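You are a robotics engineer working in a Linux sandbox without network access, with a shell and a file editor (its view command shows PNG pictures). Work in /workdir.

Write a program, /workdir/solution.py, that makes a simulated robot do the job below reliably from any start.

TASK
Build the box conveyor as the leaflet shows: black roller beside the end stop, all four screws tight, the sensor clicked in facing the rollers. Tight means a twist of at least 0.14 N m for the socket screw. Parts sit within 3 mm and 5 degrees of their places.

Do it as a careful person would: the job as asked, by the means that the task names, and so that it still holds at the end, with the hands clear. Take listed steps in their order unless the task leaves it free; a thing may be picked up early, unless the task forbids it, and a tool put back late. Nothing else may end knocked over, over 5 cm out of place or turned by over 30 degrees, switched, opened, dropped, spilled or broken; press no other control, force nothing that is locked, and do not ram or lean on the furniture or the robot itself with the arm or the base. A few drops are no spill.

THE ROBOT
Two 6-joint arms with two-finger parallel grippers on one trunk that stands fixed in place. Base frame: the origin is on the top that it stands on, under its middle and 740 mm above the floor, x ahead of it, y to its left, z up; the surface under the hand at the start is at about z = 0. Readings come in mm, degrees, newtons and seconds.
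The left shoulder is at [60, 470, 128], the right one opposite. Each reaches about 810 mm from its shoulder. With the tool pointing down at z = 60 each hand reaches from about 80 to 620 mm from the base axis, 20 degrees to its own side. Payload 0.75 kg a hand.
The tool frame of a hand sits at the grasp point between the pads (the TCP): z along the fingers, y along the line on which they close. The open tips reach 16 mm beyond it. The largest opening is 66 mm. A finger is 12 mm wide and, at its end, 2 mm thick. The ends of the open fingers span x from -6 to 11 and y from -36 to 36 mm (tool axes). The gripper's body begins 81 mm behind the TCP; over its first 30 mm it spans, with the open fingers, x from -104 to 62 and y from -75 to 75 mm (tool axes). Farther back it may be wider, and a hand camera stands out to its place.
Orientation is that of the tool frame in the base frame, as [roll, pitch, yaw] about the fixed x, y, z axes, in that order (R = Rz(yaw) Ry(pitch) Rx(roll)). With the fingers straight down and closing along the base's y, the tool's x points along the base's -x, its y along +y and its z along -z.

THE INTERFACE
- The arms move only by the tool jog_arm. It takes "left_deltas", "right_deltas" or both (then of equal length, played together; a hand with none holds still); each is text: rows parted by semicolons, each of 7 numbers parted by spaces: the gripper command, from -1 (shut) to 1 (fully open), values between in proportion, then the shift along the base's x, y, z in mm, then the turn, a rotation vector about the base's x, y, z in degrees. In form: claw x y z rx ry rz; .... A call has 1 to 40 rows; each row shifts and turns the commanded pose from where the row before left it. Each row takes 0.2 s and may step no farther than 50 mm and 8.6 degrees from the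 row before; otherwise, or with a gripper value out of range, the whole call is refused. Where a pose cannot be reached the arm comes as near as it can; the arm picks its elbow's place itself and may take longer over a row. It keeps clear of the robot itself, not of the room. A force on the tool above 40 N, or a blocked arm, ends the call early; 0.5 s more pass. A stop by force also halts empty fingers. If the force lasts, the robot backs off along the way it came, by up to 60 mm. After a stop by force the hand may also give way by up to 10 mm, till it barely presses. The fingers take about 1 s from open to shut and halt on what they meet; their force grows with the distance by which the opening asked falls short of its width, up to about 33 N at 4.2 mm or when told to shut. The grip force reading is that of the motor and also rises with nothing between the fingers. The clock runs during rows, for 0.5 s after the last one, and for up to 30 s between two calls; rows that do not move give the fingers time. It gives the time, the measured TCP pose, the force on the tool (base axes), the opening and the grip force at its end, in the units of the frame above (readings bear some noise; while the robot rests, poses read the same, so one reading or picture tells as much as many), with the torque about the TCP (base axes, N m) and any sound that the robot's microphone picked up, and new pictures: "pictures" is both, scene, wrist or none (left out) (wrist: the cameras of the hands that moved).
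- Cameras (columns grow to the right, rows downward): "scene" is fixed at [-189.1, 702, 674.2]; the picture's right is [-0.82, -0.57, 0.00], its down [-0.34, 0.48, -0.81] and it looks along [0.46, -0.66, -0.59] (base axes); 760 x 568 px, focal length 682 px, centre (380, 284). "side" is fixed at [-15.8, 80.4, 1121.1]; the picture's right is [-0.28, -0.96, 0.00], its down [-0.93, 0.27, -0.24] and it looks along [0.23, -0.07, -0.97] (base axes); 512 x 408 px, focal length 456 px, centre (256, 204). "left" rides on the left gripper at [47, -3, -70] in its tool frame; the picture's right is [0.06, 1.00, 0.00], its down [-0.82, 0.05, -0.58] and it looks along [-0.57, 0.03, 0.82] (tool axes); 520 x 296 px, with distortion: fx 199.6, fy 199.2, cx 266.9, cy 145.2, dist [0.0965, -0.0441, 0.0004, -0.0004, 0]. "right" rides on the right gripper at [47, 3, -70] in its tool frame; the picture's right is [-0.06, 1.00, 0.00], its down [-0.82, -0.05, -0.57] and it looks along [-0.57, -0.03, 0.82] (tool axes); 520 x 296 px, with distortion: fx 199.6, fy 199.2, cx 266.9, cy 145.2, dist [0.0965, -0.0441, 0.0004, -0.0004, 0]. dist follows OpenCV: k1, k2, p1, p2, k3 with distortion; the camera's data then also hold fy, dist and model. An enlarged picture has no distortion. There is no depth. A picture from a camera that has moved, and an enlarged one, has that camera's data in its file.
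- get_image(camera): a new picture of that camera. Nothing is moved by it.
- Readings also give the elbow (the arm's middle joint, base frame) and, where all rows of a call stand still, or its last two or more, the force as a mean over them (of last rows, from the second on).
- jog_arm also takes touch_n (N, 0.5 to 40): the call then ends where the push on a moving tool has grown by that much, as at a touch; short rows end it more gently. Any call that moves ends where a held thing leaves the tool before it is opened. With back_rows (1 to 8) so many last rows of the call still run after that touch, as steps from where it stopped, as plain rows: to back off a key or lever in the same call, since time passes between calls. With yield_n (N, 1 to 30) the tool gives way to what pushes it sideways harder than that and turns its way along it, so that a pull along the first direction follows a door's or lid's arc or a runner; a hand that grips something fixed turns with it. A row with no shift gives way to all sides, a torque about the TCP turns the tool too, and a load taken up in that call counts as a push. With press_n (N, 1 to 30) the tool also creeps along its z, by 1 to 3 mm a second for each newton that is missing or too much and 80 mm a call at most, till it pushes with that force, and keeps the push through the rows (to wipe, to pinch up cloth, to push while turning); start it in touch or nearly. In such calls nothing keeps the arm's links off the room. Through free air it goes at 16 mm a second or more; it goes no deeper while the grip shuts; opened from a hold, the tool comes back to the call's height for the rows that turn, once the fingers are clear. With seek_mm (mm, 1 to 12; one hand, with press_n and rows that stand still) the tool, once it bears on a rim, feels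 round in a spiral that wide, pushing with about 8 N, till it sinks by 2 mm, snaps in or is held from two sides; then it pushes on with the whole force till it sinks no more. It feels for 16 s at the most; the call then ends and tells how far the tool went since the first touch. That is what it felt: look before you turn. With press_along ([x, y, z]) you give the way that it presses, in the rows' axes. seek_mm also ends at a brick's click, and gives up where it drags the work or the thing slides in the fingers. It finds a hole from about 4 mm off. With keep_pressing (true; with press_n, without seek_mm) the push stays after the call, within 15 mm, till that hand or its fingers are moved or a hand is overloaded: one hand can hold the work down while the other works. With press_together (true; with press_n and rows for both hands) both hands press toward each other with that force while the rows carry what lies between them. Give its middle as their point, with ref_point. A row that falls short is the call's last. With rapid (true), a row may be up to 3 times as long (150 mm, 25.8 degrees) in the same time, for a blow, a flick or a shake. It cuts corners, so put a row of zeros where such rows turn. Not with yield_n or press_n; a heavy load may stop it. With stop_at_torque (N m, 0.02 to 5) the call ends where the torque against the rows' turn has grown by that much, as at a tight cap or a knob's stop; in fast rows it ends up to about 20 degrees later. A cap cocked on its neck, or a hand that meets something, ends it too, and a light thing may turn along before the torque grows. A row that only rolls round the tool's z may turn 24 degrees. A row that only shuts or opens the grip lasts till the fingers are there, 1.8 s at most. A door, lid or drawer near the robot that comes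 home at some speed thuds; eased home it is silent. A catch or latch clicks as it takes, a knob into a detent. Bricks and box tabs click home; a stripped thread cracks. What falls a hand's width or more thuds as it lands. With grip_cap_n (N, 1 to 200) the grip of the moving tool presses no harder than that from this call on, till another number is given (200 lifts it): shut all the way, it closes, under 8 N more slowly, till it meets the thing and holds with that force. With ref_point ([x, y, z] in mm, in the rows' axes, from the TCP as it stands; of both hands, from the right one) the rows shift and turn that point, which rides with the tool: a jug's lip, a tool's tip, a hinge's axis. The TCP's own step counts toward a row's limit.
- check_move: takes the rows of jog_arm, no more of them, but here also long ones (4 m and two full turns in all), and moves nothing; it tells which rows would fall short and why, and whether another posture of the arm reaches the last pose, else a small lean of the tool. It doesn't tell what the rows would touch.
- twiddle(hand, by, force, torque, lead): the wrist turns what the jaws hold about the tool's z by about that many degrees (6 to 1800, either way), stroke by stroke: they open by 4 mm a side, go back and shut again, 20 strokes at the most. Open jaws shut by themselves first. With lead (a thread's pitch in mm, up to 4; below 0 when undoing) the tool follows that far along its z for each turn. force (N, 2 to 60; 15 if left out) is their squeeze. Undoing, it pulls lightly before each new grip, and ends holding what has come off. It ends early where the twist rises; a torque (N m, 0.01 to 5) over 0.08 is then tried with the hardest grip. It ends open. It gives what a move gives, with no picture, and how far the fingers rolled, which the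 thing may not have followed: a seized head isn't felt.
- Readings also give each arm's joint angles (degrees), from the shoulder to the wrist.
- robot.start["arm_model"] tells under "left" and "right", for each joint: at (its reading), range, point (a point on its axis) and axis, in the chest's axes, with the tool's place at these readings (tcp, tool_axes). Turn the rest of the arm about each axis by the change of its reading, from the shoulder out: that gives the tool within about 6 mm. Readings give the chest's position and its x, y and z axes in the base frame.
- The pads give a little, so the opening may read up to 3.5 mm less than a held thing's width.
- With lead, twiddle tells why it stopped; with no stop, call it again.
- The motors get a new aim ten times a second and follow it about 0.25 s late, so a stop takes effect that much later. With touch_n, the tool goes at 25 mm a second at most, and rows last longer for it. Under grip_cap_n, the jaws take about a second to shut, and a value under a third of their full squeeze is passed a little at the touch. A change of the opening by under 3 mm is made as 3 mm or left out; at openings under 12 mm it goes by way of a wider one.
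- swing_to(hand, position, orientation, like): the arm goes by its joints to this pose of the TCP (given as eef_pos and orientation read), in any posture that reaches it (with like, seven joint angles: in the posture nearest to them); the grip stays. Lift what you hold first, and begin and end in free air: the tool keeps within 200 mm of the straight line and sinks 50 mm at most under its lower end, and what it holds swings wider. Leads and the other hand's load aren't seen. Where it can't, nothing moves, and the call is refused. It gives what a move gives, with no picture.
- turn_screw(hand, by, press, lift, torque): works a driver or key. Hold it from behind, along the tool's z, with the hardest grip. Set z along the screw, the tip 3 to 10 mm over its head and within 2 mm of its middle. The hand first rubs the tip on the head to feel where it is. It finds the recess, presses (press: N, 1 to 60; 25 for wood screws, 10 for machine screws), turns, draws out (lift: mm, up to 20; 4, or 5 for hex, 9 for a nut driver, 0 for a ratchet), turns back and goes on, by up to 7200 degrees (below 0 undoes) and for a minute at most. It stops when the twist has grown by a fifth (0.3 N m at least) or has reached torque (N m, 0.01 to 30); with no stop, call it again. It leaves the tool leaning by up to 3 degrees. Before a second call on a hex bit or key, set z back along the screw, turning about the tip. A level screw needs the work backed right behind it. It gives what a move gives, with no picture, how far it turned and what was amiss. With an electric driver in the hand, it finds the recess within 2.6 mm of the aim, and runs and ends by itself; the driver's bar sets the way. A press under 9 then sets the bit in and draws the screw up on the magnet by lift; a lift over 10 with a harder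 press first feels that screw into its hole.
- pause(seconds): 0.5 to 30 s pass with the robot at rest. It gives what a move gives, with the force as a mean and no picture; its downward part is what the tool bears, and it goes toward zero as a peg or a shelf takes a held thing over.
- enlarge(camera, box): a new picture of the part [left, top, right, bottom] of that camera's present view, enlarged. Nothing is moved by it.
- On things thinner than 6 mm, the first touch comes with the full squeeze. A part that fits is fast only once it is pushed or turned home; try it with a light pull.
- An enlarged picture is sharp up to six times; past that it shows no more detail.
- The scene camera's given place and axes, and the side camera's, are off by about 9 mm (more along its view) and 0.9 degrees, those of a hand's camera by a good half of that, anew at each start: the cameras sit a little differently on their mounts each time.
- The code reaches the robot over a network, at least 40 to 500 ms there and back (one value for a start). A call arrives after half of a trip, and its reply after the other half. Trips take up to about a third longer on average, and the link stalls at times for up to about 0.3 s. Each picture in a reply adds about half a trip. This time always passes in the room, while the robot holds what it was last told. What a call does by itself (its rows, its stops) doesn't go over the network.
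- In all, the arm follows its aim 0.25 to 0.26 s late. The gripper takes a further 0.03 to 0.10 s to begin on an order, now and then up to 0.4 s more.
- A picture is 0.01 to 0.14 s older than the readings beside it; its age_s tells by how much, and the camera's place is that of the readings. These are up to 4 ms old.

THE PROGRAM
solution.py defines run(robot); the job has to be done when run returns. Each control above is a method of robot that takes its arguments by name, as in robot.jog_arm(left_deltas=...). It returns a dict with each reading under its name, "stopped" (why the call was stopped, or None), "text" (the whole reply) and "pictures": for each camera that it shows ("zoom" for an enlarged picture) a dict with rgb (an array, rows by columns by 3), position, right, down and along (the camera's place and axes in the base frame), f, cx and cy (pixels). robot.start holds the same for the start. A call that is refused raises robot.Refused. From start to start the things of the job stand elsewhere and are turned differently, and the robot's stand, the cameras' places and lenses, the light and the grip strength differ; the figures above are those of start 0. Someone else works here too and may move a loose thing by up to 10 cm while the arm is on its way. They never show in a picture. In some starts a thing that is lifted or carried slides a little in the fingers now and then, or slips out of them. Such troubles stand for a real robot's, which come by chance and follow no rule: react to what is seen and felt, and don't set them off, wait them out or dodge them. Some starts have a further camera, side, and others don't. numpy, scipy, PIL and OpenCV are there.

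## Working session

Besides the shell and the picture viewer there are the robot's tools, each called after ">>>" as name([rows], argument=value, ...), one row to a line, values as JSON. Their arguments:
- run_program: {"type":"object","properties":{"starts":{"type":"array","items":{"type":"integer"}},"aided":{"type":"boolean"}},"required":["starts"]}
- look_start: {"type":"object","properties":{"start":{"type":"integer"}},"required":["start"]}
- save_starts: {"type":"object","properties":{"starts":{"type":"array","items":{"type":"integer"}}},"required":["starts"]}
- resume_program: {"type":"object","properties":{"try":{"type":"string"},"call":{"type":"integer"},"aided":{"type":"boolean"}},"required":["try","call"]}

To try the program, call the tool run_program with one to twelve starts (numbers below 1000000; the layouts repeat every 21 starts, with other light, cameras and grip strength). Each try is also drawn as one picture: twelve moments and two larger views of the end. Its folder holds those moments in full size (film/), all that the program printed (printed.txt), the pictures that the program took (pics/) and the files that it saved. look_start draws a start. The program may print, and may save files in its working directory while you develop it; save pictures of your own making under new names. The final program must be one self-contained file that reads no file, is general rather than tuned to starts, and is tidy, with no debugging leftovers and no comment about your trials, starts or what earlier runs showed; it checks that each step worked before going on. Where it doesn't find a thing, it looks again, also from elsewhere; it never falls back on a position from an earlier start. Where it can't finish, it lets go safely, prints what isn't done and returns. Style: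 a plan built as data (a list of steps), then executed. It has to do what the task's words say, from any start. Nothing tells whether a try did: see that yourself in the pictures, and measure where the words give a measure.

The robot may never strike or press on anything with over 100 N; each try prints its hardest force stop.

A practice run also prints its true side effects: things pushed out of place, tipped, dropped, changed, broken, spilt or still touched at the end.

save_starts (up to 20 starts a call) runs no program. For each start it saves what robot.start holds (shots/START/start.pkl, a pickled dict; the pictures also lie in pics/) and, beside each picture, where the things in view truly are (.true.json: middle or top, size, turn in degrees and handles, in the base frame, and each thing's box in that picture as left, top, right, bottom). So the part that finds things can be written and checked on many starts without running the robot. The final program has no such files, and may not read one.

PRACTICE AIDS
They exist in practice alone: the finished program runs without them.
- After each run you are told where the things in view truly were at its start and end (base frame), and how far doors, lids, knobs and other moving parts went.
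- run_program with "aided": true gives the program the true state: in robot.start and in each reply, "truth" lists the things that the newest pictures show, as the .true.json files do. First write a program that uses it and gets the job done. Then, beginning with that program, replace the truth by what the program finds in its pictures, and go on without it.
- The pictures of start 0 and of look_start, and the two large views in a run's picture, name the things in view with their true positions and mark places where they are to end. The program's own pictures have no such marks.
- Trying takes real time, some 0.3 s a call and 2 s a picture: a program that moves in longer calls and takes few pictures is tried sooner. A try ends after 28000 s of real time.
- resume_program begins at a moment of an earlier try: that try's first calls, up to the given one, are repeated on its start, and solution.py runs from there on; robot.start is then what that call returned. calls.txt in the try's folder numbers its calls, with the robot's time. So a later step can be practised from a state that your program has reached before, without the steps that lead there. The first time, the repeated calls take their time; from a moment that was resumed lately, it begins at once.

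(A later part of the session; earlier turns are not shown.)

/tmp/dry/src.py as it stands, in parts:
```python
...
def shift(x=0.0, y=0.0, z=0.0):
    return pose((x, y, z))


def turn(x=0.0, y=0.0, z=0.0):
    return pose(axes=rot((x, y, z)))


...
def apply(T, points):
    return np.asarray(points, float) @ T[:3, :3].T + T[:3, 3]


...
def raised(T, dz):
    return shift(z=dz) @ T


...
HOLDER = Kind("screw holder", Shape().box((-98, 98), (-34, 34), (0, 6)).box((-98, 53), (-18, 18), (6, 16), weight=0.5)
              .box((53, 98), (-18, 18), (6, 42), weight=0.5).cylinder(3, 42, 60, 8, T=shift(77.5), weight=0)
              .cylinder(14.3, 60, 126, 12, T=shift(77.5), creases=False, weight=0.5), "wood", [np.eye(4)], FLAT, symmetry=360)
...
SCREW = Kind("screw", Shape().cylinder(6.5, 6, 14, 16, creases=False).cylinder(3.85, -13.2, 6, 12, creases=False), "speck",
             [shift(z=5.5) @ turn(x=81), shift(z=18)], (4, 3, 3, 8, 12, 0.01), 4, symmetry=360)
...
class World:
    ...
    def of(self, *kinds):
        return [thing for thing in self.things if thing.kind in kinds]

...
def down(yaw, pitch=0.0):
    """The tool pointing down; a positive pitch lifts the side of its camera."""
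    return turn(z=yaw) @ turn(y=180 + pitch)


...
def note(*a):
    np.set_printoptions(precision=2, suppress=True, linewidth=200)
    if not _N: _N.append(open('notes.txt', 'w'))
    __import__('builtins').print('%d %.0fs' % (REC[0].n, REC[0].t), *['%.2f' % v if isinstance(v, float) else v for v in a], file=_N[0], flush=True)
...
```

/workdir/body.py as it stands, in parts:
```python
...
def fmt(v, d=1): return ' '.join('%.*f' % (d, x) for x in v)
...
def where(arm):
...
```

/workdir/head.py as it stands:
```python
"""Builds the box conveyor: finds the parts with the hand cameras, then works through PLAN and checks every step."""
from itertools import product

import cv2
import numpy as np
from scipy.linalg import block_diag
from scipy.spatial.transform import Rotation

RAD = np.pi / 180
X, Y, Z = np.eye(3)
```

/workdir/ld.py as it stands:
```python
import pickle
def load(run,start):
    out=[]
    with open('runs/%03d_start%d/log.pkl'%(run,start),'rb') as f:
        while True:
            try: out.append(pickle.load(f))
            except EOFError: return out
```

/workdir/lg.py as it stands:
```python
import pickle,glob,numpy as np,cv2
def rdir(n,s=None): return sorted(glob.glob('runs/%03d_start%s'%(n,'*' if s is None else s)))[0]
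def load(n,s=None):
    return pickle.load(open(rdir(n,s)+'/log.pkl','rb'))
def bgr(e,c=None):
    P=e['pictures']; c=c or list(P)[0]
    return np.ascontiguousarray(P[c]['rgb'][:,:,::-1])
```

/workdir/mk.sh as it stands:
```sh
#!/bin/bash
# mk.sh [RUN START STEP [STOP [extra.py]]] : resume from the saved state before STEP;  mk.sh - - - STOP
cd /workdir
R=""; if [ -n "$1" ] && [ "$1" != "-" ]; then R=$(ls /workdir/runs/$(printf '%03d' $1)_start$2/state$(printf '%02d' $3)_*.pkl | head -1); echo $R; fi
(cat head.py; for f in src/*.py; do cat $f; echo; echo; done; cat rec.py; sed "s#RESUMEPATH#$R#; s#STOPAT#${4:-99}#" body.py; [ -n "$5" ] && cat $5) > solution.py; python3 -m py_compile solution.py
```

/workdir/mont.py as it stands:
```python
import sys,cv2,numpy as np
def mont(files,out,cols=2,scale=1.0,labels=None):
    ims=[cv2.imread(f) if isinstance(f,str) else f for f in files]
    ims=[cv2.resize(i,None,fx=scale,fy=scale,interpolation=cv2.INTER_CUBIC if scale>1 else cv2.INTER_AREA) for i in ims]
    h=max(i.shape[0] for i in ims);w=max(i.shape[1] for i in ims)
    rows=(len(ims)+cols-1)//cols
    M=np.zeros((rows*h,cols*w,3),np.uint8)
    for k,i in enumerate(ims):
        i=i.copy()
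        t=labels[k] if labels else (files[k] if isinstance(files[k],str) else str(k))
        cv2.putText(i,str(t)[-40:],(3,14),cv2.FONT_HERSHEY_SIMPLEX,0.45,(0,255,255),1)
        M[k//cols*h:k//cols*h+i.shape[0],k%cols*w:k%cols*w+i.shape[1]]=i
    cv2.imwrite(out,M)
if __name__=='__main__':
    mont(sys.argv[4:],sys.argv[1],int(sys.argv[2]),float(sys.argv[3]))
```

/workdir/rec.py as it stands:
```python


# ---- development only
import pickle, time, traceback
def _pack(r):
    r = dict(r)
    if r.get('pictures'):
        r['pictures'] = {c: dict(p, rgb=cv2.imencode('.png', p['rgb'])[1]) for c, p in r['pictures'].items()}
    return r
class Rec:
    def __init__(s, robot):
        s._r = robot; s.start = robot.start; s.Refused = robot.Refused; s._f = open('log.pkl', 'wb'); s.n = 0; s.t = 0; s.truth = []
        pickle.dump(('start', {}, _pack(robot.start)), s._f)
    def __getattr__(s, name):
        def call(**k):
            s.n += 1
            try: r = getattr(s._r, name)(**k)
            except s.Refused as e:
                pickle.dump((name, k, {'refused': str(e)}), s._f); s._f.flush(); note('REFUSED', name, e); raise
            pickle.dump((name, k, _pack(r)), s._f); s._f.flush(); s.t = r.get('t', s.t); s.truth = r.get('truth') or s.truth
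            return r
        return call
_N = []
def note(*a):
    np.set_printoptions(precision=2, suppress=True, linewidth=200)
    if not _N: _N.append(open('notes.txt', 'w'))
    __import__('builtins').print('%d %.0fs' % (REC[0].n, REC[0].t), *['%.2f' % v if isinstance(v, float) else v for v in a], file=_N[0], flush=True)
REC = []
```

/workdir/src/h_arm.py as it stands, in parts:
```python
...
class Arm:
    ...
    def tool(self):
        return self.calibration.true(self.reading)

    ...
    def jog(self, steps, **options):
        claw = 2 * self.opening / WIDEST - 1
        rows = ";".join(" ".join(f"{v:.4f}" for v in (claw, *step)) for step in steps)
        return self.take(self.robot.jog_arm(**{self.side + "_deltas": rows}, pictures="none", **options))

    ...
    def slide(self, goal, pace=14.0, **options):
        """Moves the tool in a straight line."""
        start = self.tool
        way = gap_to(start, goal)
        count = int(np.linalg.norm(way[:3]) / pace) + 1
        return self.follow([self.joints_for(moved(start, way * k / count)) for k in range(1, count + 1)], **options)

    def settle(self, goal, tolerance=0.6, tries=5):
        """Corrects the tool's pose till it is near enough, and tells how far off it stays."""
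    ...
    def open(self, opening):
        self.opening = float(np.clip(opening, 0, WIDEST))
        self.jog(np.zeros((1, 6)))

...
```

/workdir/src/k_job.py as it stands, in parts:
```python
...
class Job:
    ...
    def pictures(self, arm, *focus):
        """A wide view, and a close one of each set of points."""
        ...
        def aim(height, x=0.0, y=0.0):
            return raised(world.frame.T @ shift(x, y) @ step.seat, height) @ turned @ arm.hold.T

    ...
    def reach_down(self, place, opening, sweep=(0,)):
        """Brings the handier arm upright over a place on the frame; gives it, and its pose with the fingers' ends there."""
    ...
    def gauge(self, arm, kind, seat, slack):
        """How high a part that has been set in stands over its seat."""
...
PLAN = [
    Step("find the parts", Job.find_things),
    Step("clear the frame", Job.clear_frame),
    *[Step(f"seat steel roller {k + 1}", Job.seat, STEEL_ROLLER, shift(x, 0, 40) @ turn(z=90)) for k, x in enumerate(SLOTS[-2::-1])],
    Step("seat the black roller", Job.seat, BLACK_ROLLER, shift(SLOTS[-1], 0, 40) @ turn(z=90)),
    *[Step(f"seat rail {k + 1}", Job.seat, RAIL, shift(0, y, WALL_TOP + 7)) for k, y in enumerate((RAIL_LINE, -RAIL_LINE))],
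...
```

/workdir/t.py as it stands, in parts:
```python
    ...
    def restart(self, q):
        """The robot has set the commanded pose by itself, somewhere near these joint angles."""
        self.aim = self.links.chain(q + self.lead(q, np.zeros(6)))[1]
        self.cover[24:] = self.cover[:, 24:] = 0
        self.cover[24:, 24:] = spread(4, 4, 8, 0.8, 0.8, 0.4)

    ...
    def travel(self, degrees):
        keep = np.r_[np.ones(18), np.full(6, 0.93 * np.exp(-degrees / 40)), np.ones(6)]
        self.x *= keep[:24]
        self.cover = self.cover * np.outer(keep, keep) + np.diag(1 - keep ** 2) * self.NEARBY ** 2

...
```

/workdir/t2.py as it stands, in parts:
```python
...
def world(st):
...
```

```bash
cd /workdir && python3 - <<'E'
from ld import load
log=load(18,10)
for c in (53,54,86,87,113,114,123,124,125): print(c, log[c][0], log[c][2].get('right_grip_force'), log[c][2].get('right_finger_gap'))
log=load(17,10)
names={}
for n,k,r in log:
    for t in r.get('truth',[]): names[t['name']]=t
for n,t in names.items(): print(t)
E
cat > exp2.py <<'E'
def roll(arm, degrees, pace=20, **options):
    count = int(np.ceil(abs(degrees) / pace)); axis = arm.drive.aim[:3, 2]
    reply = arm.jog([np.r_[0, 0, 0, axis * degrees / count]] * count, **options)
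    if reply["stopped"]: arm.drive.restart(arm.q); note(reply['stopped'])
    else: arm.drive.aim = arm.drive.aim @ turn(z=degrees)
    return reply
def tighten(self, step):
    frame = self.world.frame
    arm, T = self.reach_down(apply(step.seat, 6 * Z), 24, (-50, 0, 50))
    T = T @ turn(z=-150 - arm.q[5])
    roll(arm, -150 - arm.q[5])
    def say(tag, r):
        t = min([t for t in r['truth'] if 'screw' in t['name'] and 'holder' not in t['name']], key=lambda t: np.linalg.norm(np.array(t['centre']) - arm.tool[:3, 3]))
        note(tag, 'q6 %.1f' % arm.q[5], where(arm), 'gap %.1f' % arm.gap, 'grip', r[arm.side + '_grip_force'], 'tz %.3f' % (np.array(r[arm.side + '_wrist_torque']) @ arm.reading[:3, 2]), 'F', fmt(r[arm.side + '_ft_force'], 0), 'screw', t['centre'][2], t['yaw'], t['tilt'], r.get('sound') or '')
    out = 5
    arm.slide(raised(frame.T @ T, out + 12))
    self.gauge(arm, SCREW, step.seat, 8)
    self.robot.enlarge(camera=arm.side, box=[220, 70, 310, 150])
    for stroke in range(4):
        arm.slide(raised(frame.T @ T, out + 1.5), pace=5)
        arm.open(0)
        say('roll', roll(arm, 300))
        arm.open(24)
        roll(arm, -300); out -= 1.04
    self.gauge(arm, SCREW, step.seat, 8)
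    arm.slide(raised(frame.T @ T, out + 1.5), pace=5); arm.settle(raised(frame.T @ T, out + 1.5), 0.6, 2)
    arm.open(0)
    say('roll', roll(arm, 180))
    for limit in (0.08, 0.11, 0.14, 0.17, 0.2, 0.24, 0.28):
        arm.open(24)
        arm.slide(raised(frame.T @ T, 6), pace=5)
        self.gauge(arm, SCREW, step.seat, 8)
        arm.slide(raised(frame.T @ T, 2), pace=5); arm.settle(raised(frame.T @ T, 2), 0.6, 2)
        arm.open(0)
        say('limit %.2f' % limit, roll(arm, 120 if limit < 0.1 else 60, 3 if limit < 0.1 else 1.5, stop_at_torque=limit))
    arm.open(24)
    arm.slide(raised(arm.tool, 22))
    holder = self.world.of(HOLDER)[0]
    for yaw, dz in ((0, 0), (90, 0), (-90, 0)):
        self.travel(arm, shift(*apply(holder.T, (77.5, 0, 190))) @ down(yaw))
        self.pictures(arm, apply(holder.T, [(50, -20, 30), (100, 20, 130), (50, 20, 130), (100, -20, 30)]))
    return True
for s in PLAN:
    if 'tighten' in s.name: s.action = tighten
E
./mk.sh 17 10 12 13 exp2.py
```

```text
53 jog_arm 31.8 11.8
54 jog_arm 31.6 11.8
86 jog_arm 32.4 11.5
87 jog_arm 31.8 11.5
113 jog_arm 32.4 11.5
114 jog_arm 31.9 12.2
123 jog_arm 31.4 11.5
124 jog_arm 31.7 12.2
125 jog_arm 31.8 11.5
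{'name': 'steel roller', 'centre': [304.0, -15.0, 40.0], 'size': [27.0, 122.0, 27.0], 'yaw': -90.0, 'tilt': 0, 'foot_top_z': [26.0, 54.0]}
{'name': 'brake roller', 'centre': [303.0, -115.0, 40.0], 'size': [27.0, 122.0, 27.0], 'yaw': 90.0, 'tilt': 22, 'foot_top_z': [22.0, 58.0]}
{'name': 'guide rail', 'centre': [372.0, 35.0, 57.0], 'size': [340.0, 26.0, 14.0], 'yaw': -90.0, 'tilt': 0, 'foot_top_z': [50.0, 64.0]}
{'name': 'end stop', 'centre': [455.0, -240.0, 16.0], 'size': [20.0, 100.0, 32.0], 'yaw': 12.0, 'tilt': 0, 'foot_top_z': [0.0, 32.0]}
{'name': 'socket screw', 'centre': [186.0, -341.0, 18.0], 'size': [13.0, 13.0, 28.0], 'yaw': -64.0, 'tilt': 0, 'foot_top_z': [4.0, 32.0]}
{'name': 'box sensor', 'centre': [355.0, -444.0, 11.0], 'size': [24.0, 24.0, 40.0], 'yaw': -95.0, 'tilt': 82, 'foot_top_z': [-4.0, 26.0]}
{'name': 'roller rest', 'centre': [280.0, 360.0, 14.0], 'size': [188.0, 136.0, 27.0], 'yaw': -90.0, 'tilt': 0, 'foot_top_z': [0.0, 27.0]}
{'name': 'hex driver', 'centre': [204.0, -379.0, 65.0], 'size': [29.0, 29.0, 122.0], 'yaw': -64.0, 'tilt': 0, 'foot_top_z': [4.0, 126.0]}
{'name': 'rail rest', 'centre': [485.0, 23.0, 6.0], 'size': [216.0, 92.0, 12.0], 'yaw': -87.0, 'tilt': 0, 'foot_top_z': [0.0, 12.0]}
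{'name': 'screw holder', 'centre': [171.0, -309.0, 21.0], 'size': [195.0, 68.0, 42.0], 'yaw': -64.0, 'tilt': 0, 'foot_top_z': [0.0, 42.0]}
/workdir/runs/017_start10/state12_378.pkl
```

>>> resume_program(try="017_start10", call=378, aided=true)

```text
start 10: the program ran to its end; ended at 1008 s after 210 calls; force stops 1, the hardest at 40 N; side effects: none; picture: runs/019_start10/film.png
truly, at the start (base frame, mm): steel roller middle [351.0, 502.0, 14.0], turned 119.0 degrees; steel roller middle [280.0, 384.0, 22.0], turned -90.0 degrees; steel roller middle [280.0, 336.0, 22.0], turned -90.0 degrees; steel roller middle [210.0, 237.0, 14.0], turned 108.0 degrees; steel roller middle [486.0, 415.0, 22.0], turned -83.0 degrees; steel roller middle [492.0, 368.0, 22.0], turned -83.0 degrees; brake roller middle [462.0, 240.0, 14.0], turned 77.0 degrees; guide rail middle [455.0, 22.0, 19.0], turned -87.0 degrees; guide rail middle [515.0, 25.0, 19.0], turned -87.0 degrees; end stop middle [455.0, -240.0, 16.0], turned 12.0 degrees; socket screw middle [136.0, -238.0, 18.0], turned -64.0 degrees; socket screw middle [284.0, -177.0, 5.0], turned -141.0 degrees; socket screw middle [169.0, -306.0, 18.0], turned -64.0 degrees; socket screw middle [186.0, -340.0, 18.0], turned -64.0 degrees; box sensor middle [355.0, -444.0, 11.0], turned -95.0 degrees; roller rest middle [492.0, 368.0, 14.0], turned -83.0 degrees
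truly, at the end (base frame, mm): steel roller middle [302.0, 185.0, 40.0], turned -90.0 degrees; steel roller middle [303.0, 135.0, 40.0], turned -90.0 degrees; steel roller middle [303.0, 85.0, 40.0], turned 90.0 degrees; steel roller middle [303.0, -65.0, 40.0], turned 90.0 degrees; steel roller middle [304.0, 35.0, 40.0], turned 90.0 degrees; steel roller middle [304.0, -15.0, 40.0], turned -90.0 degrees; brake roller middle [303.0, -115.0, 40.0], turned 90.0 degrees; guide rail middle [234.0, 35.0, 57.0], turned -90.0 degrees; guide rail middle [372.0, 35.0, 57.0], turned -90.0 degrees; end stop middle [455.0, -240.0, 16.0], turned 12.0 degrees; socket screw middle [372.0, -90.0, 58.0], turned -168.0 degrees; socket screw middle [284.0, -177.0, 5.0], turned -141.0 degrees; socket screw middle [169.0, -307.0, 18.0], turned -64.0 degrees; socket screw middle [186.0, -341.0, 18.0], turned -64.0 degrees; box sensor middle [355.0, -444.0, 11.0], turned -95.0 degrees; roller rest middle [280.0, 360.0, 14.0], turned -90.0 degrees
1007FAIL
```

```bash
cd /workdir && grep -v "   move\|   open" runs/019_start10/notes.txt | cut -c1-170 | head -50; ls runs/019_start10/pics | head -8
```

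```text
0 0s STEP 12 tighten screw 1
6 602s   gauge screw 4.45 truth [372.0, -90.0, 63.0, 0] fits fra:0.79/560/1.0 scr:0.38/105/1.0 scr:0.82/109/1.0 scr:0.82/109/1.0 scr:0.82/109/1.0
10 610s roll q6 149.5 tool 371.0 -91.2 84.1 gap 11.8 grip 31.60 tz 0.010 F -0 -4 6 screw 62.00 -79.00 0 
15 621s roll q6 149.1 tool 371.1 -88.3 87.0 gap 10.4 grip 31.80 tz -0.081 F -2 1 -8 screw 61.00 -7.00 0 
20 633s roll q6 149.4 tool 370.8 -90.9 82.6 gap 11.5 grip 31.70 tz -0.012 F -7 -11 0 screw 60.00 55.00 0 
25 644s roll q6 149.5 tool 371.2 -89.0 82.8 gap 11.5 grip 31.80 tz 0.008 F 7 9 -3 screw 59.00 117.00 0 
29 649s   gauge screw 0.24 truth [372.0, -90.0, 59.0, 0] fits fra:0.79/563/1.0 scr:0.85/109/1.0 scr:0.85/109/1.0 scr:0.48/111/1.0 scr:0.45/115/1.0
34 658s roll q6 29.7 tool 371.0 -90.5 84.1 gap 10.4 grip 31.30 tz -0.041 F 10 12 1 screw 58.00 -68.00 0 
38 666s   gauge screw -0.18 truth [372.0, -90.0, 58.0, 0] fits fra:0.77/571/1.0 scr:0.86/112/1.0 scr:0.43/115/1.0 scr:0.39/116/1.0 scr:0.46/118/1.0
43 676s stopped in row 6 (right hand): the torque grew by the amount asked; the commanded pose is now the measured one
43 676s limit 0.08 q6 -134.6 tool 368.7 -90.1 80.7 gap 11.5 grip 31.60 tz 0.176 F 8 11 5 screw 58.00 -83.00 0 
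47 679s   gauge screw -0.38 truth [372.0, -90.0, 58.0, 0] fits fra:0.79/558/1.0 scr:0.86/114/1.0 scr:0.46/116/1.0 scr:0.41/117/1.0 scr:0.44/120/1.0
52 700s limit 0.11 q6 -90.4 tool 371.7 -90.4 84.0 gap 10.4 grip 31.70 tz -0.072 F 2 4 -4 screw 58.00 -129.00 0 
56 704s   gauge screw -0.48 truth [372.0, -90.0, 58.0, 0] fits fra:0.79/571/1.0 scr:0.85/108/1.0 scr:0.49/111/1.0 scr:0.49/111/1.0 scr:0.47/114/1.0
61 718s stopped in row 18 (right hand): the torque grew by the amount asked; the commanded pose is now the measured one
61 718s limit 0.14 q6 -124.8 tool 371.9 -89.9 84.0 gap 10.4 grip 31.90 tz 0.069 F 8 10 4 screw 58.00 -151.00 0 
65 721s   gauge screw -0.48 truth [372.0, -90.0, 58.0, 0] fits fra:0.79/564/1.0 scr:0.86/111/1.0 scr:0.49/114/1.0 scr:0.42/115/1.0 scr:0.46/117/1.0
70 740s limit 0.17 q6 -90.3 tool 369.2 -88.5 82.7 gap 12.2 grip 32.20 tz -0.094 F 5 10 1 screw 58.00 -154.00 0 
74 744s   gauge screw -0.35 truth [372.0, -90.0, 58.0, 0] fits fra:0.78/558/1.0 scr:0.87/113/1.0 scr:0.46/115/1.0 scr:0.43/116/1.0 scr:0.45/119/1.0
79 762s limit 0.20 q6 -90.1 tool 374.0 -91.9 81.0 gap 11.8 grip 31.60 tz -0.003 F -9 -11 2 screw 58.00 -161.00 0 
83 766s   gauge screw -0.52 truth [372.0, -90.0, 58.0, 0] fits fra:0.78/564/1.0 scr:0.86/111/1.0 scr:0.47/114/1.0 scr:0.40/115/1.0 scr:0.47/117/1.0
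88 783s stopped in row 36 (right hand): the held thing left the tool; the commanded pose is now the measured one
88 783s limit 0.24 q6 -97.4 tool 379.3 -94.0 85.5 gap 0.0 grip 25.50 tz 0.087 F 6 9 3 screw 58.00 -161.00 0 
92 788s   gauge screw -0.50 truth [372.0, -90.0, 58.0, 0] fits fra:0.78/565/1.0 scr:0.87/115/1.0 scr:0.44/117/1.0 scr:0.43/118/1.0 scr:0.44/122/1.0
97 806s limit 0.28 q6 -90.8 tool 369.9 -88.5 81.2 gap 11.8 grip 31.90 tz -0.268 F -3 -5 4 screw 58.00 -168.00 0 
100 814s !! tighten screw 1: the right arm was stopped: stopped in row 25 (right hand): the arm was blocked; the commanded pose is now the measured one
106 823s   gauge screw -0.40 truth [372.0, -90.0, 58.0, 0] fits fra:0.79/565/1.0 scr:0.83/105/1.0 scr:0.47/109/1.0 scr:0.46/108/1.0 scr:0.47/110/1.0
110 830s stopped in row 13 (right hand): the held thing left the tool; the commanded pose is now the measured one
110 830s roll q6 98.5 tool 362.7 -85.3 83.9 gap 0.0 grip 25.00 tz 0.023 F 7 10 4 screw 58.00 -168.00 0 
116 842s stopped in row 12 (right hand): the force on the tool passed its limit at 40 N (the readings are from after the stop); the commanded pose is now the measured one
116 842s roll q6 14.9 tool 382.8 -80.4 83.6 gap 0.0 grip 22.00 tz 0.014 F 4 5 -1 screw 58.00 -168.00 0 
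122 854s roll q6 129.0 tool 379.2 -83.7 81.2 gap 0.0 grip 24.90 tz 0.033 F 15 16 4 screw 58.00 -168.00 0 
127 866s roll q6 117.5 tool 381.1 -75.2 81.4 gap 0.0 grip 25.30 tz 0.044 F 12 13 4 screw 58.00 -168.00 0 
131 871s   gauge screw 0.67 truth [372.0, -90.0, 58.0, 0] fits fra:0.77/381/1.0 scr:0.82/106/1.0 scr:0.82/106/1.0 scr:0.28/111/1.0 scr:0.38/115/1.0
136 879s roll q6 -0.7 tool 379.0 -73.6 87.9 gap 0.0 grip 24.60 tz 0.001 F -0 1 3 screw 58.00 -168.00 0 
140 882s   gauge screw 0.23 truth [372.0, -90.0, 58.0, 0] fits fra:0.80/476/1.0 scr:0.87/99/0.7 scr:0.87/99/0.7 scr:0.87/99/0.7 scr:0.87/99/0.7
145 902s limit 0.08 q6 95.2 tool 384.1 -60.6 90.0 gap 0.0 grip 24.90 tz 0.006 F 15 15 -1 screw 58.00 -168.00 0 
151 919s !! tighten screw 1: the screw cannot be made out in its place
155 925s REFUSED jog_arm row 1 steps farther than a row can; nothing moved
155 925s !! tighten screw 1: row 1 steps farther than a row can; nothing moved
158 928s REFUSED jog_arm row 1 steps farther than a row can; nothing moved
158 928s !! tighten screw 1: row 1 steps farther than a row can; nothing moved
161 931s REFUSED jog_arm row 1 steps farther than a row can; nothing moved
161 931s !! tighten screw 1: row 1 steps farther than a row can; nothing moved
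164 933s REFUSED jog_arm row 1 steps farther than a row can; nothing moved
164 933s !! tighten screw 1: row 1 steps farther than a row can; nothing moved
167 935s REFUSED jog_arm row 1 steps farther than a row can; nothing moved
167 935s !! tighten screw 1: row 1 steps farther than a row can; nothing moved
170 938s REFUSED jog_arm row 1 steps farther than a row can; nothing moved
170 938s !! tighten screw 1: row 1 steps farther than a row can; nothing moved
420_zoom.json
420_zoom.png
425_zoom.json
425_zoom.png
426_zoom.json
426_zoom.png
427_zoom.json
427_zoom.png
```

```bash
cd /workdir && cat dev.py | head -40; cat fv.py | head -60; ls runs/019_start10/pics | grep png | sed -n 1,400p | tr '\n' ' ' | cut -c1-600
```

```text
import glob,pickle,numpy as np,cv2,time
np.set_printoptions(precision=2,suppress=True,linewidth=200)
exec(open('/workdir/head.py').read())
for _f in sorted(glob.glob('/workdir/src/*.py')): exec(compile(open(_f).read(),_f,'exec'))
from lg import *
from mont import mont
def undist(p):
    if 'dist' not in p: return p
    K=np.array([[p['f'],0,p['cx']-.5],[0,p['fy'],p['cy']-.5],[0,0,1]]); s=1.25
    K2=np.array([[p['f']*s,0,p['cx']*s-.5],[0,p['f']*s,p['cy']*s-.5],[0,0,1]])
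    m=cv2.initUndistortRectifyMap(K,np.array(p['dist']),None,K2,(650,370),cv2.CV_32FC1)
    q=dict(p); q['rgb']=cv2.remap(p['rgb'],m[0],m[1],cv2.INTER_CUBIC,borderMode=cv2.BORDER_REPLICATE); q.update(f=p['f']*s,cx=p['cx']*s,cy=p['cy']*s); del q['dist']
    q['blind']=(m[0]<1)|(m[0]>518)|(m[1]<1)|(m[1]>294)
    return q
def draw(view,items,scale=1.5,blockers=(),img=None):
    im=cv2.resize(np.clip(view.rgb[:,:,::-1],0,255).astype(np.uint8) if img is None else img,None,fx=scale,fy=scale,interpolation=cv2.INTER_CUBIC).copy()
    for k,(shape,T) in enumerate(items):
        m=Marks(view,shape,T,2,blockers,'plain',3.0)
        for p in m.pixels: 
            x,y=np.round((p+.5)*scale-.5).astype(int); im[max(y,0):y+1,max(x,0):x+1]=[(0,0,255),(0,255,255),(255,0,255),(0,255,0),(255,255,0)][k%5]
            if scale>=1.5: im[max(y,0):y+2,max(x,0):x+2]=im[y,x]
    return im
def tool(st,h): return pose(st[h+'_eef_pos'],Rotation.from_euler('xyz',st[h+'_orientation'],degrees=True).as_matrix())
from dev import *
def load_fits(f='/workdir/fits.pkl'):
    F=pickle.load(open(f,'rb'))
    for o in F:
        vs=[]
        for d in o['views']:
            v=View(dict(rgb=d['rgb'],f=d['f'],cx=d['centre'][0]+.5,cy=d['centre'][1]+.5),d['T']); v.blind=d['blind']; v.tool=d['tool']; vs.append(v)
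        o['views']=vs; o['shape']=Shape(o.get('fuzz',.12)); o['shape'].rows=o['rows']; o['shape'].solids=o['solids']
        o['K']={(k.name,round(k.length)):k for k in LARGE+(SCREW,)}.get((o['kind'],round(o['length'])))
    return F
def show(F,idx,out='/workdir/v/a.png',cols=3,gain=1.0):
    ims=[];lab=[]
    for i in idx:
        o=F[i]
        for v in o['views']:
            img=np.clip(v.rgb[...,::-1]*gain,0,255).astype(np.uint8); img[v.blind]=img[v.blind]//2+(30,0,0)
            im=draw(v,[(o['shape'],o['T']),(o['shape'],o['guess'])][::-1],1,o['blockers'],img)
            k=min(520/im.shape[1],300/im.shape[0]); ims.append(im if k>=1 else cv2.resize(im,None,fx=k,fy=k,interpolation=cv2.INTER_AREA)); lab.append('%d c%d %s %.2f'%(i,o['call'],o['kind'],o['share']))
    mont(ims,out,cols,1,lab)
if __name__=='__main__':
    import sys; F=load_fits(); show(F,list(map(int,sys.argv[1:])) or range(len(F)))
420_zoom.png 425_zoom.png 426_zoom.png 427_zoom.png 449_zoom.png 450_zoom.png 459_zoom.png 460_zoom.png 468_zoom.png 469_zoom.png 478_zoom.png 479_zoom.png 487_zoom.png 488_zoom.png 497_zoom.png 498_zoom.png 506_zoom.png 507_zoom.png 516_zoom.png 517_zoom.png 530_zoom.png 531_zoom.png 532_zoom.png 557_zoom.png 558_zoom.png 566_zoom.png 567_zoom.png 578_zoom.png 579_zoom.png 620_zoom.png 621_zoom.png 
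```

```bash
cd /workdir && cat mont.py; python3 - <<'E'
from ld import load
from mont import mont
import cv2,numpy as np
def im(log,c,gain=1.5):
    p=log[c][2]['pictures']['zoom']; a=cv2.imdecode(p['rgb'],1)[...,::-1]
    print(c,a.shape)
    a=np.clip(255*(a/255.)**0.7,0,255).astype(np.uint8)
    k=min(500/a.shape[1],330/a.shape[0]); return cv2.resize(a,None,fx=k,fy=k,interpolation=cv2.INTER_AREA)
a=load(19,10); b=load(17,10)
mont([im(a,7),im(b,349),im(b,356),im(b,398),im(b,399),im(b,421),im(b,422),im(b,373),im(b,378)],'v/a.png',3,1,list('123456789'))
E
```

```text
import sys,cv2,numpy as np
def mont(files,out,cols=2,scale=1.0,labels=None):
    ims=[cv2.imread(f) if isinstance(f,str) else f for f in files]
    ims=[cv2.resize(i,None,fx=scale,fy=scale,interpolation=cv2.INTER_CUBIC if scale>1 else cv2.INTER_AREA) for i in ims]
    h=max(i.shape[0] for i in ims);w=max(i.shape[1] for i in ims)
    rows=(len(ims)+cols-1)//cols
    M=np.zeros((rows*h,cols*w,3),np.uint8)
    for k,i in enumerate(ims):
        i=i.copy()
        t=labels[k] if labels else (files[k] if isinstance(files[k],str) else str(k))
        cv2.putText(i,str(t)[-40:],(3,14),cv2.FONT_HERSHEY_SIMPLEX,0.45,(0,255,255),1)
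        M[k//cols*h:k//cols*h+i.shape[0],k%cols*w:k%cols*w+i.shape[1]]=i
    cv2.imwrite(out,M)
if __name__=='__main__':
    mont(sys.argv[4:],sys.argv[1],int(sys.argv[2]),float(sys.argv[3]))
7 (295, 520, 3)
349 (295, 520, 3)
356 (295, 520, 3)
398 (295, 520, 3)
399 (295, 520, 3)
421 (295, 520, 3)
422 (295, 520, 3)
373 (295, 520, 3)
378 (295, 520, 3)
```

View /workdir/v/a.png

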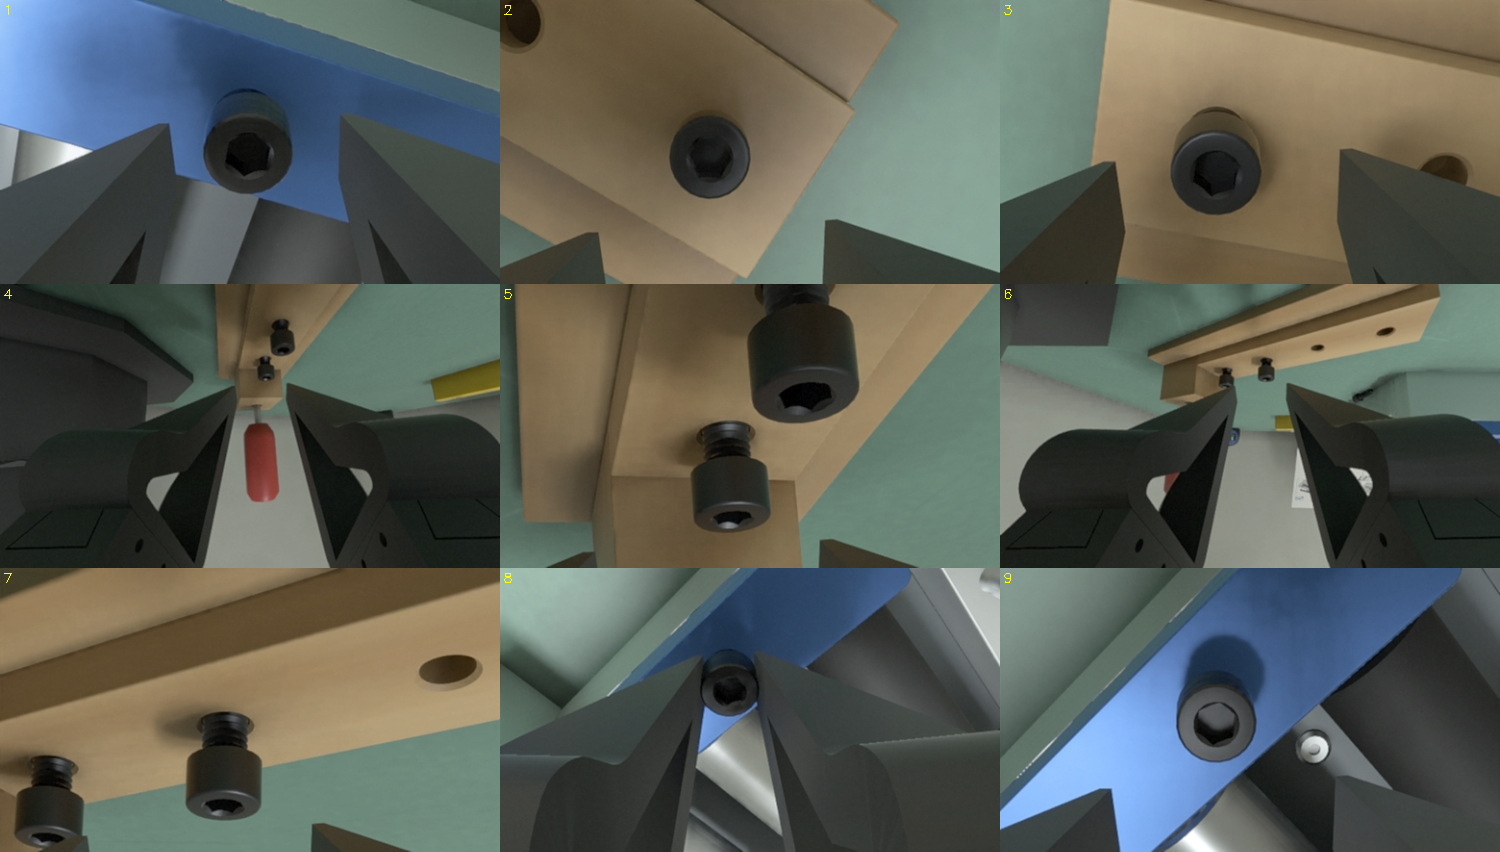

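```bash
cd /workdir && cat src/b_shape.py src/c_view.py
```

```text
# ---------------------------------------------------------------- shapes


def rectangle(xs, ys):
    (x0, x1), (y0, y1) = sorted(xs), sorted(ys)
    return [(x0, y0), (x1, y0), (x1, y1), (x0, y1)]


class Shape:
    """Convex solids, the edges that they may show in a picture, and by how many mm their outline may seem to swell."""

    def __init__(self, fuzz=0.12):
        self.solids, self.rows, self.fuzz = [], [], fuzz

    def edge(self, a, b, normal_1, normal_2, crease=True, weight=1.0):
        self.rows.append(np.r_[a, b, normal_1, normal_2, float(crease), weight])

    def ring(self, centre, radius, normal=(0, 0, 1), weight=1.0, sides=16):
        """The rim of a hole in a face."""
        n = unit(normal)
        a = unit(np.cross(n, (0.6, 0.8, 0.0) if abs(n[2]) > 0.5 else (0, 0, 1)))
        angles = np.arange(sides + 1) * 2 * np.pi / sides
        rim = centre + radius * 1.013 * (np.outer(np.cos(angles), a) + np.outer(np.sin(angles), np.cross(n, a)))
        for p, q in zip(rim, rim[1:]):
            self.edge(p, q, n, n, weight=weight)
        return self

    def prism(self, outline, low, high, T=np.eye(4), weight=1.0, creases=True, upper=None):
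        """A convex outline (anticlockwise) drawn out along z; it may taper to an upper outline."""
        foot, top = (apply(T, np.c_[o, np.full(len(o), z)]) for o, z in ((outline, low), (outline if upper is None else upper, high)))
        normals, up = unit(np.cross(np.roll(foot, -1, 0) - foot, top - foot)), T[:3, 2]
        planes = np.vstack([np.c_[normals, -(normals * foot).sum(1)], np.r_[up, -up @ top[0]], np.r_[-up, up @ foot[0]]])
        self.solids.append((planes, np.vstack([foot, top])))
        for i in range(len(foot) if weight else 0):
            j = (i + 1) % len(foot)
            self.edge(foot[i], top[i], normals[i - 1], normals[i], creases and normals[i - 1] @ normals[i] < 0.5, weight)
            self.edge(top[i], top[j], up, normals[i], creases, weight)
            self.edge(foot[i], foot[j], -up, normals[i], creases, weight)
        return self

    def box(self, xs, ys, zs, corner=0.0, **how):
        (x0, x1), (y0, y1), c = sorted(xs), sorted(ys), corner
        outline = rectangle(xs, ys)
        if c:
            centres = [(x0 + c, y0 + c), (x1 - c, y0 + c), (x1 - c, y1 - c), (x0 + c, y1 - c)]
            outline = [(x + c * np.cos(a), y + c * np.sin(a)) for k, (x, y) in enumerate(centres)
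                       for a in np.radians(180 + 90 * k + np.array([0, 30, 60, 90]))]
        return self.prism(outline, *zs, **how)

    def cylinder(self, radius, low, high, sides=24, **how):
        angles = np.arange(sides) * 2 * np.pi / sides
        radius = radius * 2 / (1 + np.cos(np.pi / sides))
        return self.prism(radius * np.c_[np.cos(angles), np.sin(angles)], low, high, **how)

    def join(self, other, T, edges=True):
        """Takes in another shape at a pose."""
        self.solids += other.placed(T)
        for row in other.rows if edges else ():
            self.rows.append(np.r_[apply(T, row[:6].reshape(2, 3)).ravel(), (row[6:12].reshape(2, 3) @ T[:3, :3].T).ravel(), row[12:]])
        return self

    def placed(self, T):
        """The solids (planes and corners) at a pose."""
        back = inv(T)
        return [(planes @ back, apply(T, corners)) for planes, corners in self.solids]

    def outline(self, view, T, spacing):
        """Points on the edges that face the camera: places, directions, weights, outward normals."""
        rows = np.array(self.rows)
        eye = apply(inv(T), view.T[:3, 3])
        sight = unit(eye - (rows[:, 0:3] + rows[:, 3:6]) / 2)
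        first, second = (sight * rows[:, 6:9]).sum(1) > 0, (sight * rows[:, 9:12]).sum(1) > 0
        keep = (first != second) | (first & second & (rows[:, 12] > 0))
        rows, rim = rows[keep], (first != second)[keep]
        a, b = rows[:, 0:3], rows[:, 3:6]
        length = np.linalg.norm(b - a, axis=1)
        along = unit(b - a)
        nearest = a + along * np.clip(((eye - a) * along).sum(1), 0, length)[:, None]
        pixels = length * view.f / np.maximum(np.linalg.norm(nearest - eye, axis=1), 30)
        counts = np.clip(np.ceil(pixels / spacing), 1, 200).astype(int)
        index = np.repeat(np.arange(len(rows)), counts)
        part = (np.arange(len(index)) - np.repeat(np.cumsum(counts) - counts, counts) + 0.5) / counts[index]
        points = a[index] + (b - a)[index] * part[:, None]
        steps = ((b - a) / counts[:, None])[index]
        outward = (rows[:, 6:9] + rows[:, 9:12]) * rim[:, None]
        return points, steps, rows[index, 13], outward[index]


def hidden(eye, points, solids, slack=1.0):
    """Which of the points lie behind one of the solids, seen from the eye."""
    rays = points - eye
    length = np.linalg.norm(rays, axis=1)
    result = np.zeros(len(points), bool)
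    for planes, corners in solids:
        middle = corners.mean(0)
        radius = np.linalg.norm(corners - middle, axis=1).max()
        towards = middle - eye
        reach = rays @ towards / length
        near = np.flatnonzero(~result & (towards @ towards - reach ** 2 < radius ** 2) & (reach - radius < length))
        if not len(near):
            continue
        start = planes[:, :3] @ eye + planes[:, 3] + 0.12
        rate = rays[near] @ planes[:, :3].T
        cross = -start / np.where(np.abs(rate) < 1e-9, 1e-9, rate)
        enter = np.where(rate < 0, cross, 0.0).max(1)
        leave = np.where(rate >= 0, cross, 1.0).min(1)
        result[near] = (enter < leave) & (enter < 1 - slack / length[near])
    return result


def clearances(centres, radii, solids, far=20.0):
    """For each set of balls, how far it stays from each of the solids (at most far)."""
    result = np.full((len(centres), len(solids)), far)
    radii = np.broadcast_to(radii, centres.shape[:2])
    low, high = (centres - radii[..., None] - far).min(1), (centres + radii[..., None] + far).max(1)
    for k, (planes, corners) in enumerate(solids):
        near = ((high > corners.min(0)) & (low < corners.max(0))).all(1)
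        if near.any():
            distance = (centres[near] @ planes[:, :3].T + planes[:, 3]).max(2) - radii[near]
            result[near, k] = np.minimum(distance.min(1), far)
    return result
# ---------------------------------------------------------------- pictures


def disc(radius):
    return cv2.getStructuringElement(cv2.MORPH_ELLIPSE, (2 * int(radius) + 1,) * 2)


def camera_pose(picture):
    axes = np.c_[picture["right"], picture["down"], picture["along"]]
    return pose(picture["position"], Rotation.from_matrix(axes).as_matrix())


class View:
    """A picture without distortion, and the pose of its camera."""

    def __init__(self, picture, T=None, gains=1.0):
        self.rgb = (picture["rgb"] * gains).astype(np.float32)
        self.f = float(picture["f"])
        self.centre = np.array([picture["cx"], picture["cy"]], float) - 0.5
        self.size = np.array(self.rgb.shape[1::-1])
        self.T = camera_pose(picture) if T is None else T
        self.blind = np.zeros(self.rgb.shape[:2], bool)
        self.layers = {}

    def project(self, points):
        p = apply(inv(self.T), points)
        return self.centre + self.f * p[..., :2] / np.maximum(p[..., 2:], 1.0)

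    def rays(self, pixels):
        flat = (np.asarray(pixels, float) - self.centre) / self.f
        return np.concatenate([flat, np.ones(flat.shape[:-1] + (1,))], -1) @ self.T[:3, :3].T

    def on_level(self, pixels, z):
        rays = self.rays(pixels)
        return self.T[:3, 3] + rays * ((z - self.T[2, 3]) / np.minimum(rays[..., 2:], -1e-3))

    def shows(self, pixels, margin=0, covered=False):
        inside = ((pixels >= margin) & (pixels <= self.size - 1 - margin)).all(-1)
        column, row = np.moveaxis(np.clip(np.round(pixels), 0, self.size - 1).astype(int), -1, 0)
        return inside & ~(self.blind | covered)[row, column]

    def silhouette(self, solids, grow=0):
        mask = np.zeros(self.blind.shape, np.uint8)
        back = inv(self.T)
        for _, corners in solids:
            depth = apply(back, corners)[:, 2]
            ahead, behind = corners[depth > 8], corners[depth <= 8]
            part = (depth[depth > 8, None] - 8) / (depth[depth > 8, None] - depth[depth <= 8])
            cut = ahead[:, None] + part[..., None] * (behind - ahead[:, None])
            if len(ahead):
                pixels = np.round(self.project(np.vstack([ahead, cut.reshape(-1, 3)])) * 4).astype(np.int32)
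                cv2.fillConvexPoly(mask, cv2.convexHull(pixels), 1, shift=2)
        return cv2.dilate(mask, disc(grow)) > 0

    def layer(self, name):
        if name not in self.layers:
            self.layers[name] = LAYERS[name](self).astype(np.float32)
        return self.layers[name]

    def sample(self, name, pixels):
        p = pixels.astype(np.float32)
        return cv2.remap(self.layer(name), p[..., 0], p[..., 1], cv2.INTER_LINEAR, borderMode=cv2.BORDER_REPLICATE)


def plain_layer(view):
    """Brightness and two colour differences, scaled so that a clear edge is a step of about one."""
    r, g, b = np.moveaxis(np.sqrt(cv2.GaussianBlur(view.rgb, (0, 0), 0.6) + 8), -1, 0)
    return np.dstack([(r + g + b) / 3, 1.2 * (r - g), 0.9 * (b - (r + g) / 2)]) / 1.5


def dark_layer(view):
    return -np.sqrt(np.minimum(cv2.GaussianBlur(view.rgb.mean(2), (0, 0), 0.7), 100) + 4) / 1.1


def hues_layer(view):
    return cv2.cvtColor(cv2.GaussianBlur(view.rgb, (0, 0), 0.8) + 6, cv2.COLOR_RGB2HSV)


def ramp(values, low, high):
    return np.clip((values - low) / (high - low), 0, 1)


def tint(hue, width, paleness):
    """A layer that is 1 where the picture has this hue."""
    def layer(view):
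        h, s, _ = np.moveaxis(view.layer("hues"), -1, 0)
        return ramp(np.abs(wrap(h - hue)), 1.3 * width, 0.7 * width) * ramp(s, 0.7 * paleness, 1.3 * paleness)
    return layer


def grey_layer(view):
    _, s, v = np.moveaxis(view.layer("hues"), -1, 0)
    return ramp(s, 0.3, 0.16) * (1 - view.layer("table")) * ramp(v, 45, 65)


def black_layer(view):
    v = view.layer("hues")[..., 2]
    return np.maximum(ramp(v, 45, 30), ramp(v, 100, 75) * (1 - view.layer("table")) * (1 - view.layer("wood")) * (1 - view.layer("blue")))


def closed(values, radius):
    return cv2.morphologyEx(values, cv2.MORPH_CLOSE, np.ones((2 * int(radius) + 1,) * 2, np.uint8))


def speck_layer(view):
    """What is nearly black, a glint on that, or a small gap in wood."""
    v, dull = view.layer("hues")[..., 2], 1 - view.layer("table")
    wood, black = view.layer("wood") * ramp(v, 60, 90), ramp(v, 68, 34)
    gaps = np.maximum(closed(wood, view.f / 20) - wood, closed(black, view.f / 60))
    return np.maximum(black, gaps * dull * ramp(v, 190, 150))


LAYERS = {"plain": plain_layer, "dark": dark_layer, "hues": hues_layer, "grey": grey_layer, "black": black_layer, "speck": speck_layer,
          "table": tint(145, 45, 0.11), "blue": tint(220, 25, 0.3), "yellow": tint(47, 9, 0.5), "wood": tint(30, 14, 0.3),
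          "orange": tint(18, 7, 0.5), "red": tint(0, 9, 0.5)}
TABLE_COLOUR = np.array([89.0, 115.0, 99.0])


def white_balance(pictures):
    """Gains that give the table top its proper green."""
    rgb = np.vstack([cv2.blur(p["rgb"], (3, 3)).reshape(-1, 3) for p in pictures]).astype(float)
    r, g, b = rgb.T
    green = (g > 1.12 * r + 3) & (g > 0.98 * b) & (g > 35)
    return TABLE_COLOUR / np.median(rgb[green], 0) if green.sum() > 500 else np.ones(3)


class Marks:
    """The steps in a picture that lie across the edges of a shape, near where these are expected."""

    def __init__(self, view, shape, T, reach, blockers, layer, spacing=4.0):
        self.view = view
        points, steps, weights, outward = shape.outline(view, T, spacing)
        world = apply(T, points)
        pixels = view.project(world)
        keep = view.shows(pixels, 3) & (apply(inv(view.T), world)[:, 2] > 15)
        keep[keep] = ~hidden(view.T[:3, 3], world[keep], shape.placed(T) + list(blockers))
        self.points, world, pixels = points[keep], world[keep], pixels[keep]
        along = view.project(world + steps[keep] @ T[:3, :3].T) - pixels
        self.weights = weights[keep] * np.minimum(np.linalg.norm(along, axis=1) / spacing, 1.0)
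        along = unit(along)
        self.normals = np.c_[along[:, 1], -along[:, 0]]
        side = ((view.project(world + 0.1 * outward[keep] @ T[:3, :3].T) - pixels) * self.normals).sum(1)
        self.normals[side < 0] *= -1
        self.pixels, self.rim = pixels, np.abs(side) > 1e-9
        self.offsets = self.strengths = np.zeros((len(pixels), 1))
        if len(pixels):
            self.search(along, reach, layer)

    def search(self, along, reach, layer):
        steps = np.arange(-reach - 2, reach + 3)
        line = self.pixels[:, None] + steps[:, None] * self.normals[:, None]
        values = sum(self.view.sample(layer, line + k * along[:, None]) for k in (-1.3, 0, 1.3)) / 3
        slope = values[:, :-2] - values[:, 2:]
        if slope.ndim == 3:
            slope = np.linalg.norm(slope, axis=2)
        else:
            slope = np.where(self.rim[:, None], np.maximum(slope, 0), np.abs(slope))
        left, middle, right = slope[:, :-2], slope[:, 1:-1], slope[:, 2:]
        peak = (middle > left) & (middle >= right) & self.view.shows(line[:, 2:-2], 1)
        offsets = steps[2:-2] + 0.5 * (left - right) / np.minimum(left - 2 * middle + right, -1e-6) * peak
        strengths = peak * middle ** 2 / (middle ** 2 + 0.4 ** 2)
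        best = np.argsort(-strengths, axis=1)[:, :5]
        self.offsets, self.strengths = np.take_along_axis(offsets, best, 1), np.take_along_axis(strengths, best, 1)

    def misses(self, T):
        """How far each step lies from its edge, and how that edge moves with the pose and with a swelling of the outline."""
        C = inv(self.view.T) @ T
        p = apply(C, self.points)
        z = np.maximum(p[:, 2:], 1.0)
        pixels = self.view.centre + self.view.f * p[:, :2] / z
        pull = (np.c_[self.normals, -(self.normals * p[:, :2]).sum(1) / z[:, 0]] * self.view.f / z) @ C[:3, :3]
        now = ((pixels - self.pixels) * self.normals).sum(1)
        swell = self.rim * self.view.f / z[:, 0]
        return self.offsets - now[:, None], np.c_[pull, np.cross(self.points, pull) * RAD, swell, swell * np.clip(self.points[:, 0] / 50, -1, 1)]


class Fit:
    """The pose of a shape that agrees best with the edges in some pictures and with a guess."""

    def __init__(self, shape, views, guess, cover, blockers=(), layer="plain", widths=(6, 3, 1.5, 0.9), start=None):
        self.T, self.support, self.count = guess if start is None else start, 0.0, 0.0
        prior = np.linalg.inv(cover)
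        self.information = np.zeros((6, 6))
        for width in widths:
            marks = [Marks(v, shape, self.T, int(3 * width + 2), blockers, layer) for v in views]
            self.marks = [m for m in marks if len(m.points)]
            for _ in range(6):
                self.information, pull, self.support, self.count = self.equations(width, shape.fuzz * max(width, 1))
                step = np.linalg.solve(self.information + prior, pull - prior @ untwist(inv(guess) @ self.T))
                self.T = self.T @ twist(step)
                if np.abs(step).max() < 0.01:
                    break
        self.surprise = untwist(inv(guess) @ self.T) @ prior @ untwist(inv(guess) @ self.T)
        self.share, self.score = self.support / max(self.count, 1e-6), self.support - 0.55 * self.count

    def equations(self, width, fuzz):
        information, pull, support, count = np.zeros((6, 6)), np.zeros(6), 0.0, 0.0
        for marks in self.marks:
            miss, J = marks.misses(self.T)
            belief = marks.strengths * np.exp(-0.5 * (miss / width) ** 2)
            total = belief.sum(1)
            weight = marks.weights * total / (total + 0.12)
            mean = (belief * miss).sum(1) / (total + 1e-9)
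            trust = weight / (0.8 + 0.6 * width ** 2)
            A, b = J.T @ (J * trust[:, None]), J.T @ (trust * mean)
            swelling = A[:6, 6:] @ np.linalg.inv(A[6:, 6:] + np.eye(2) / fuzz ** 2)
            information += A[:6, :6] - swelling @ A[6:, :6]
            pull += b[:6] - swelling @ b[6:]
            support += weight.sum()
            count += marks.weights.sum()
        return information, pull, support, count
```

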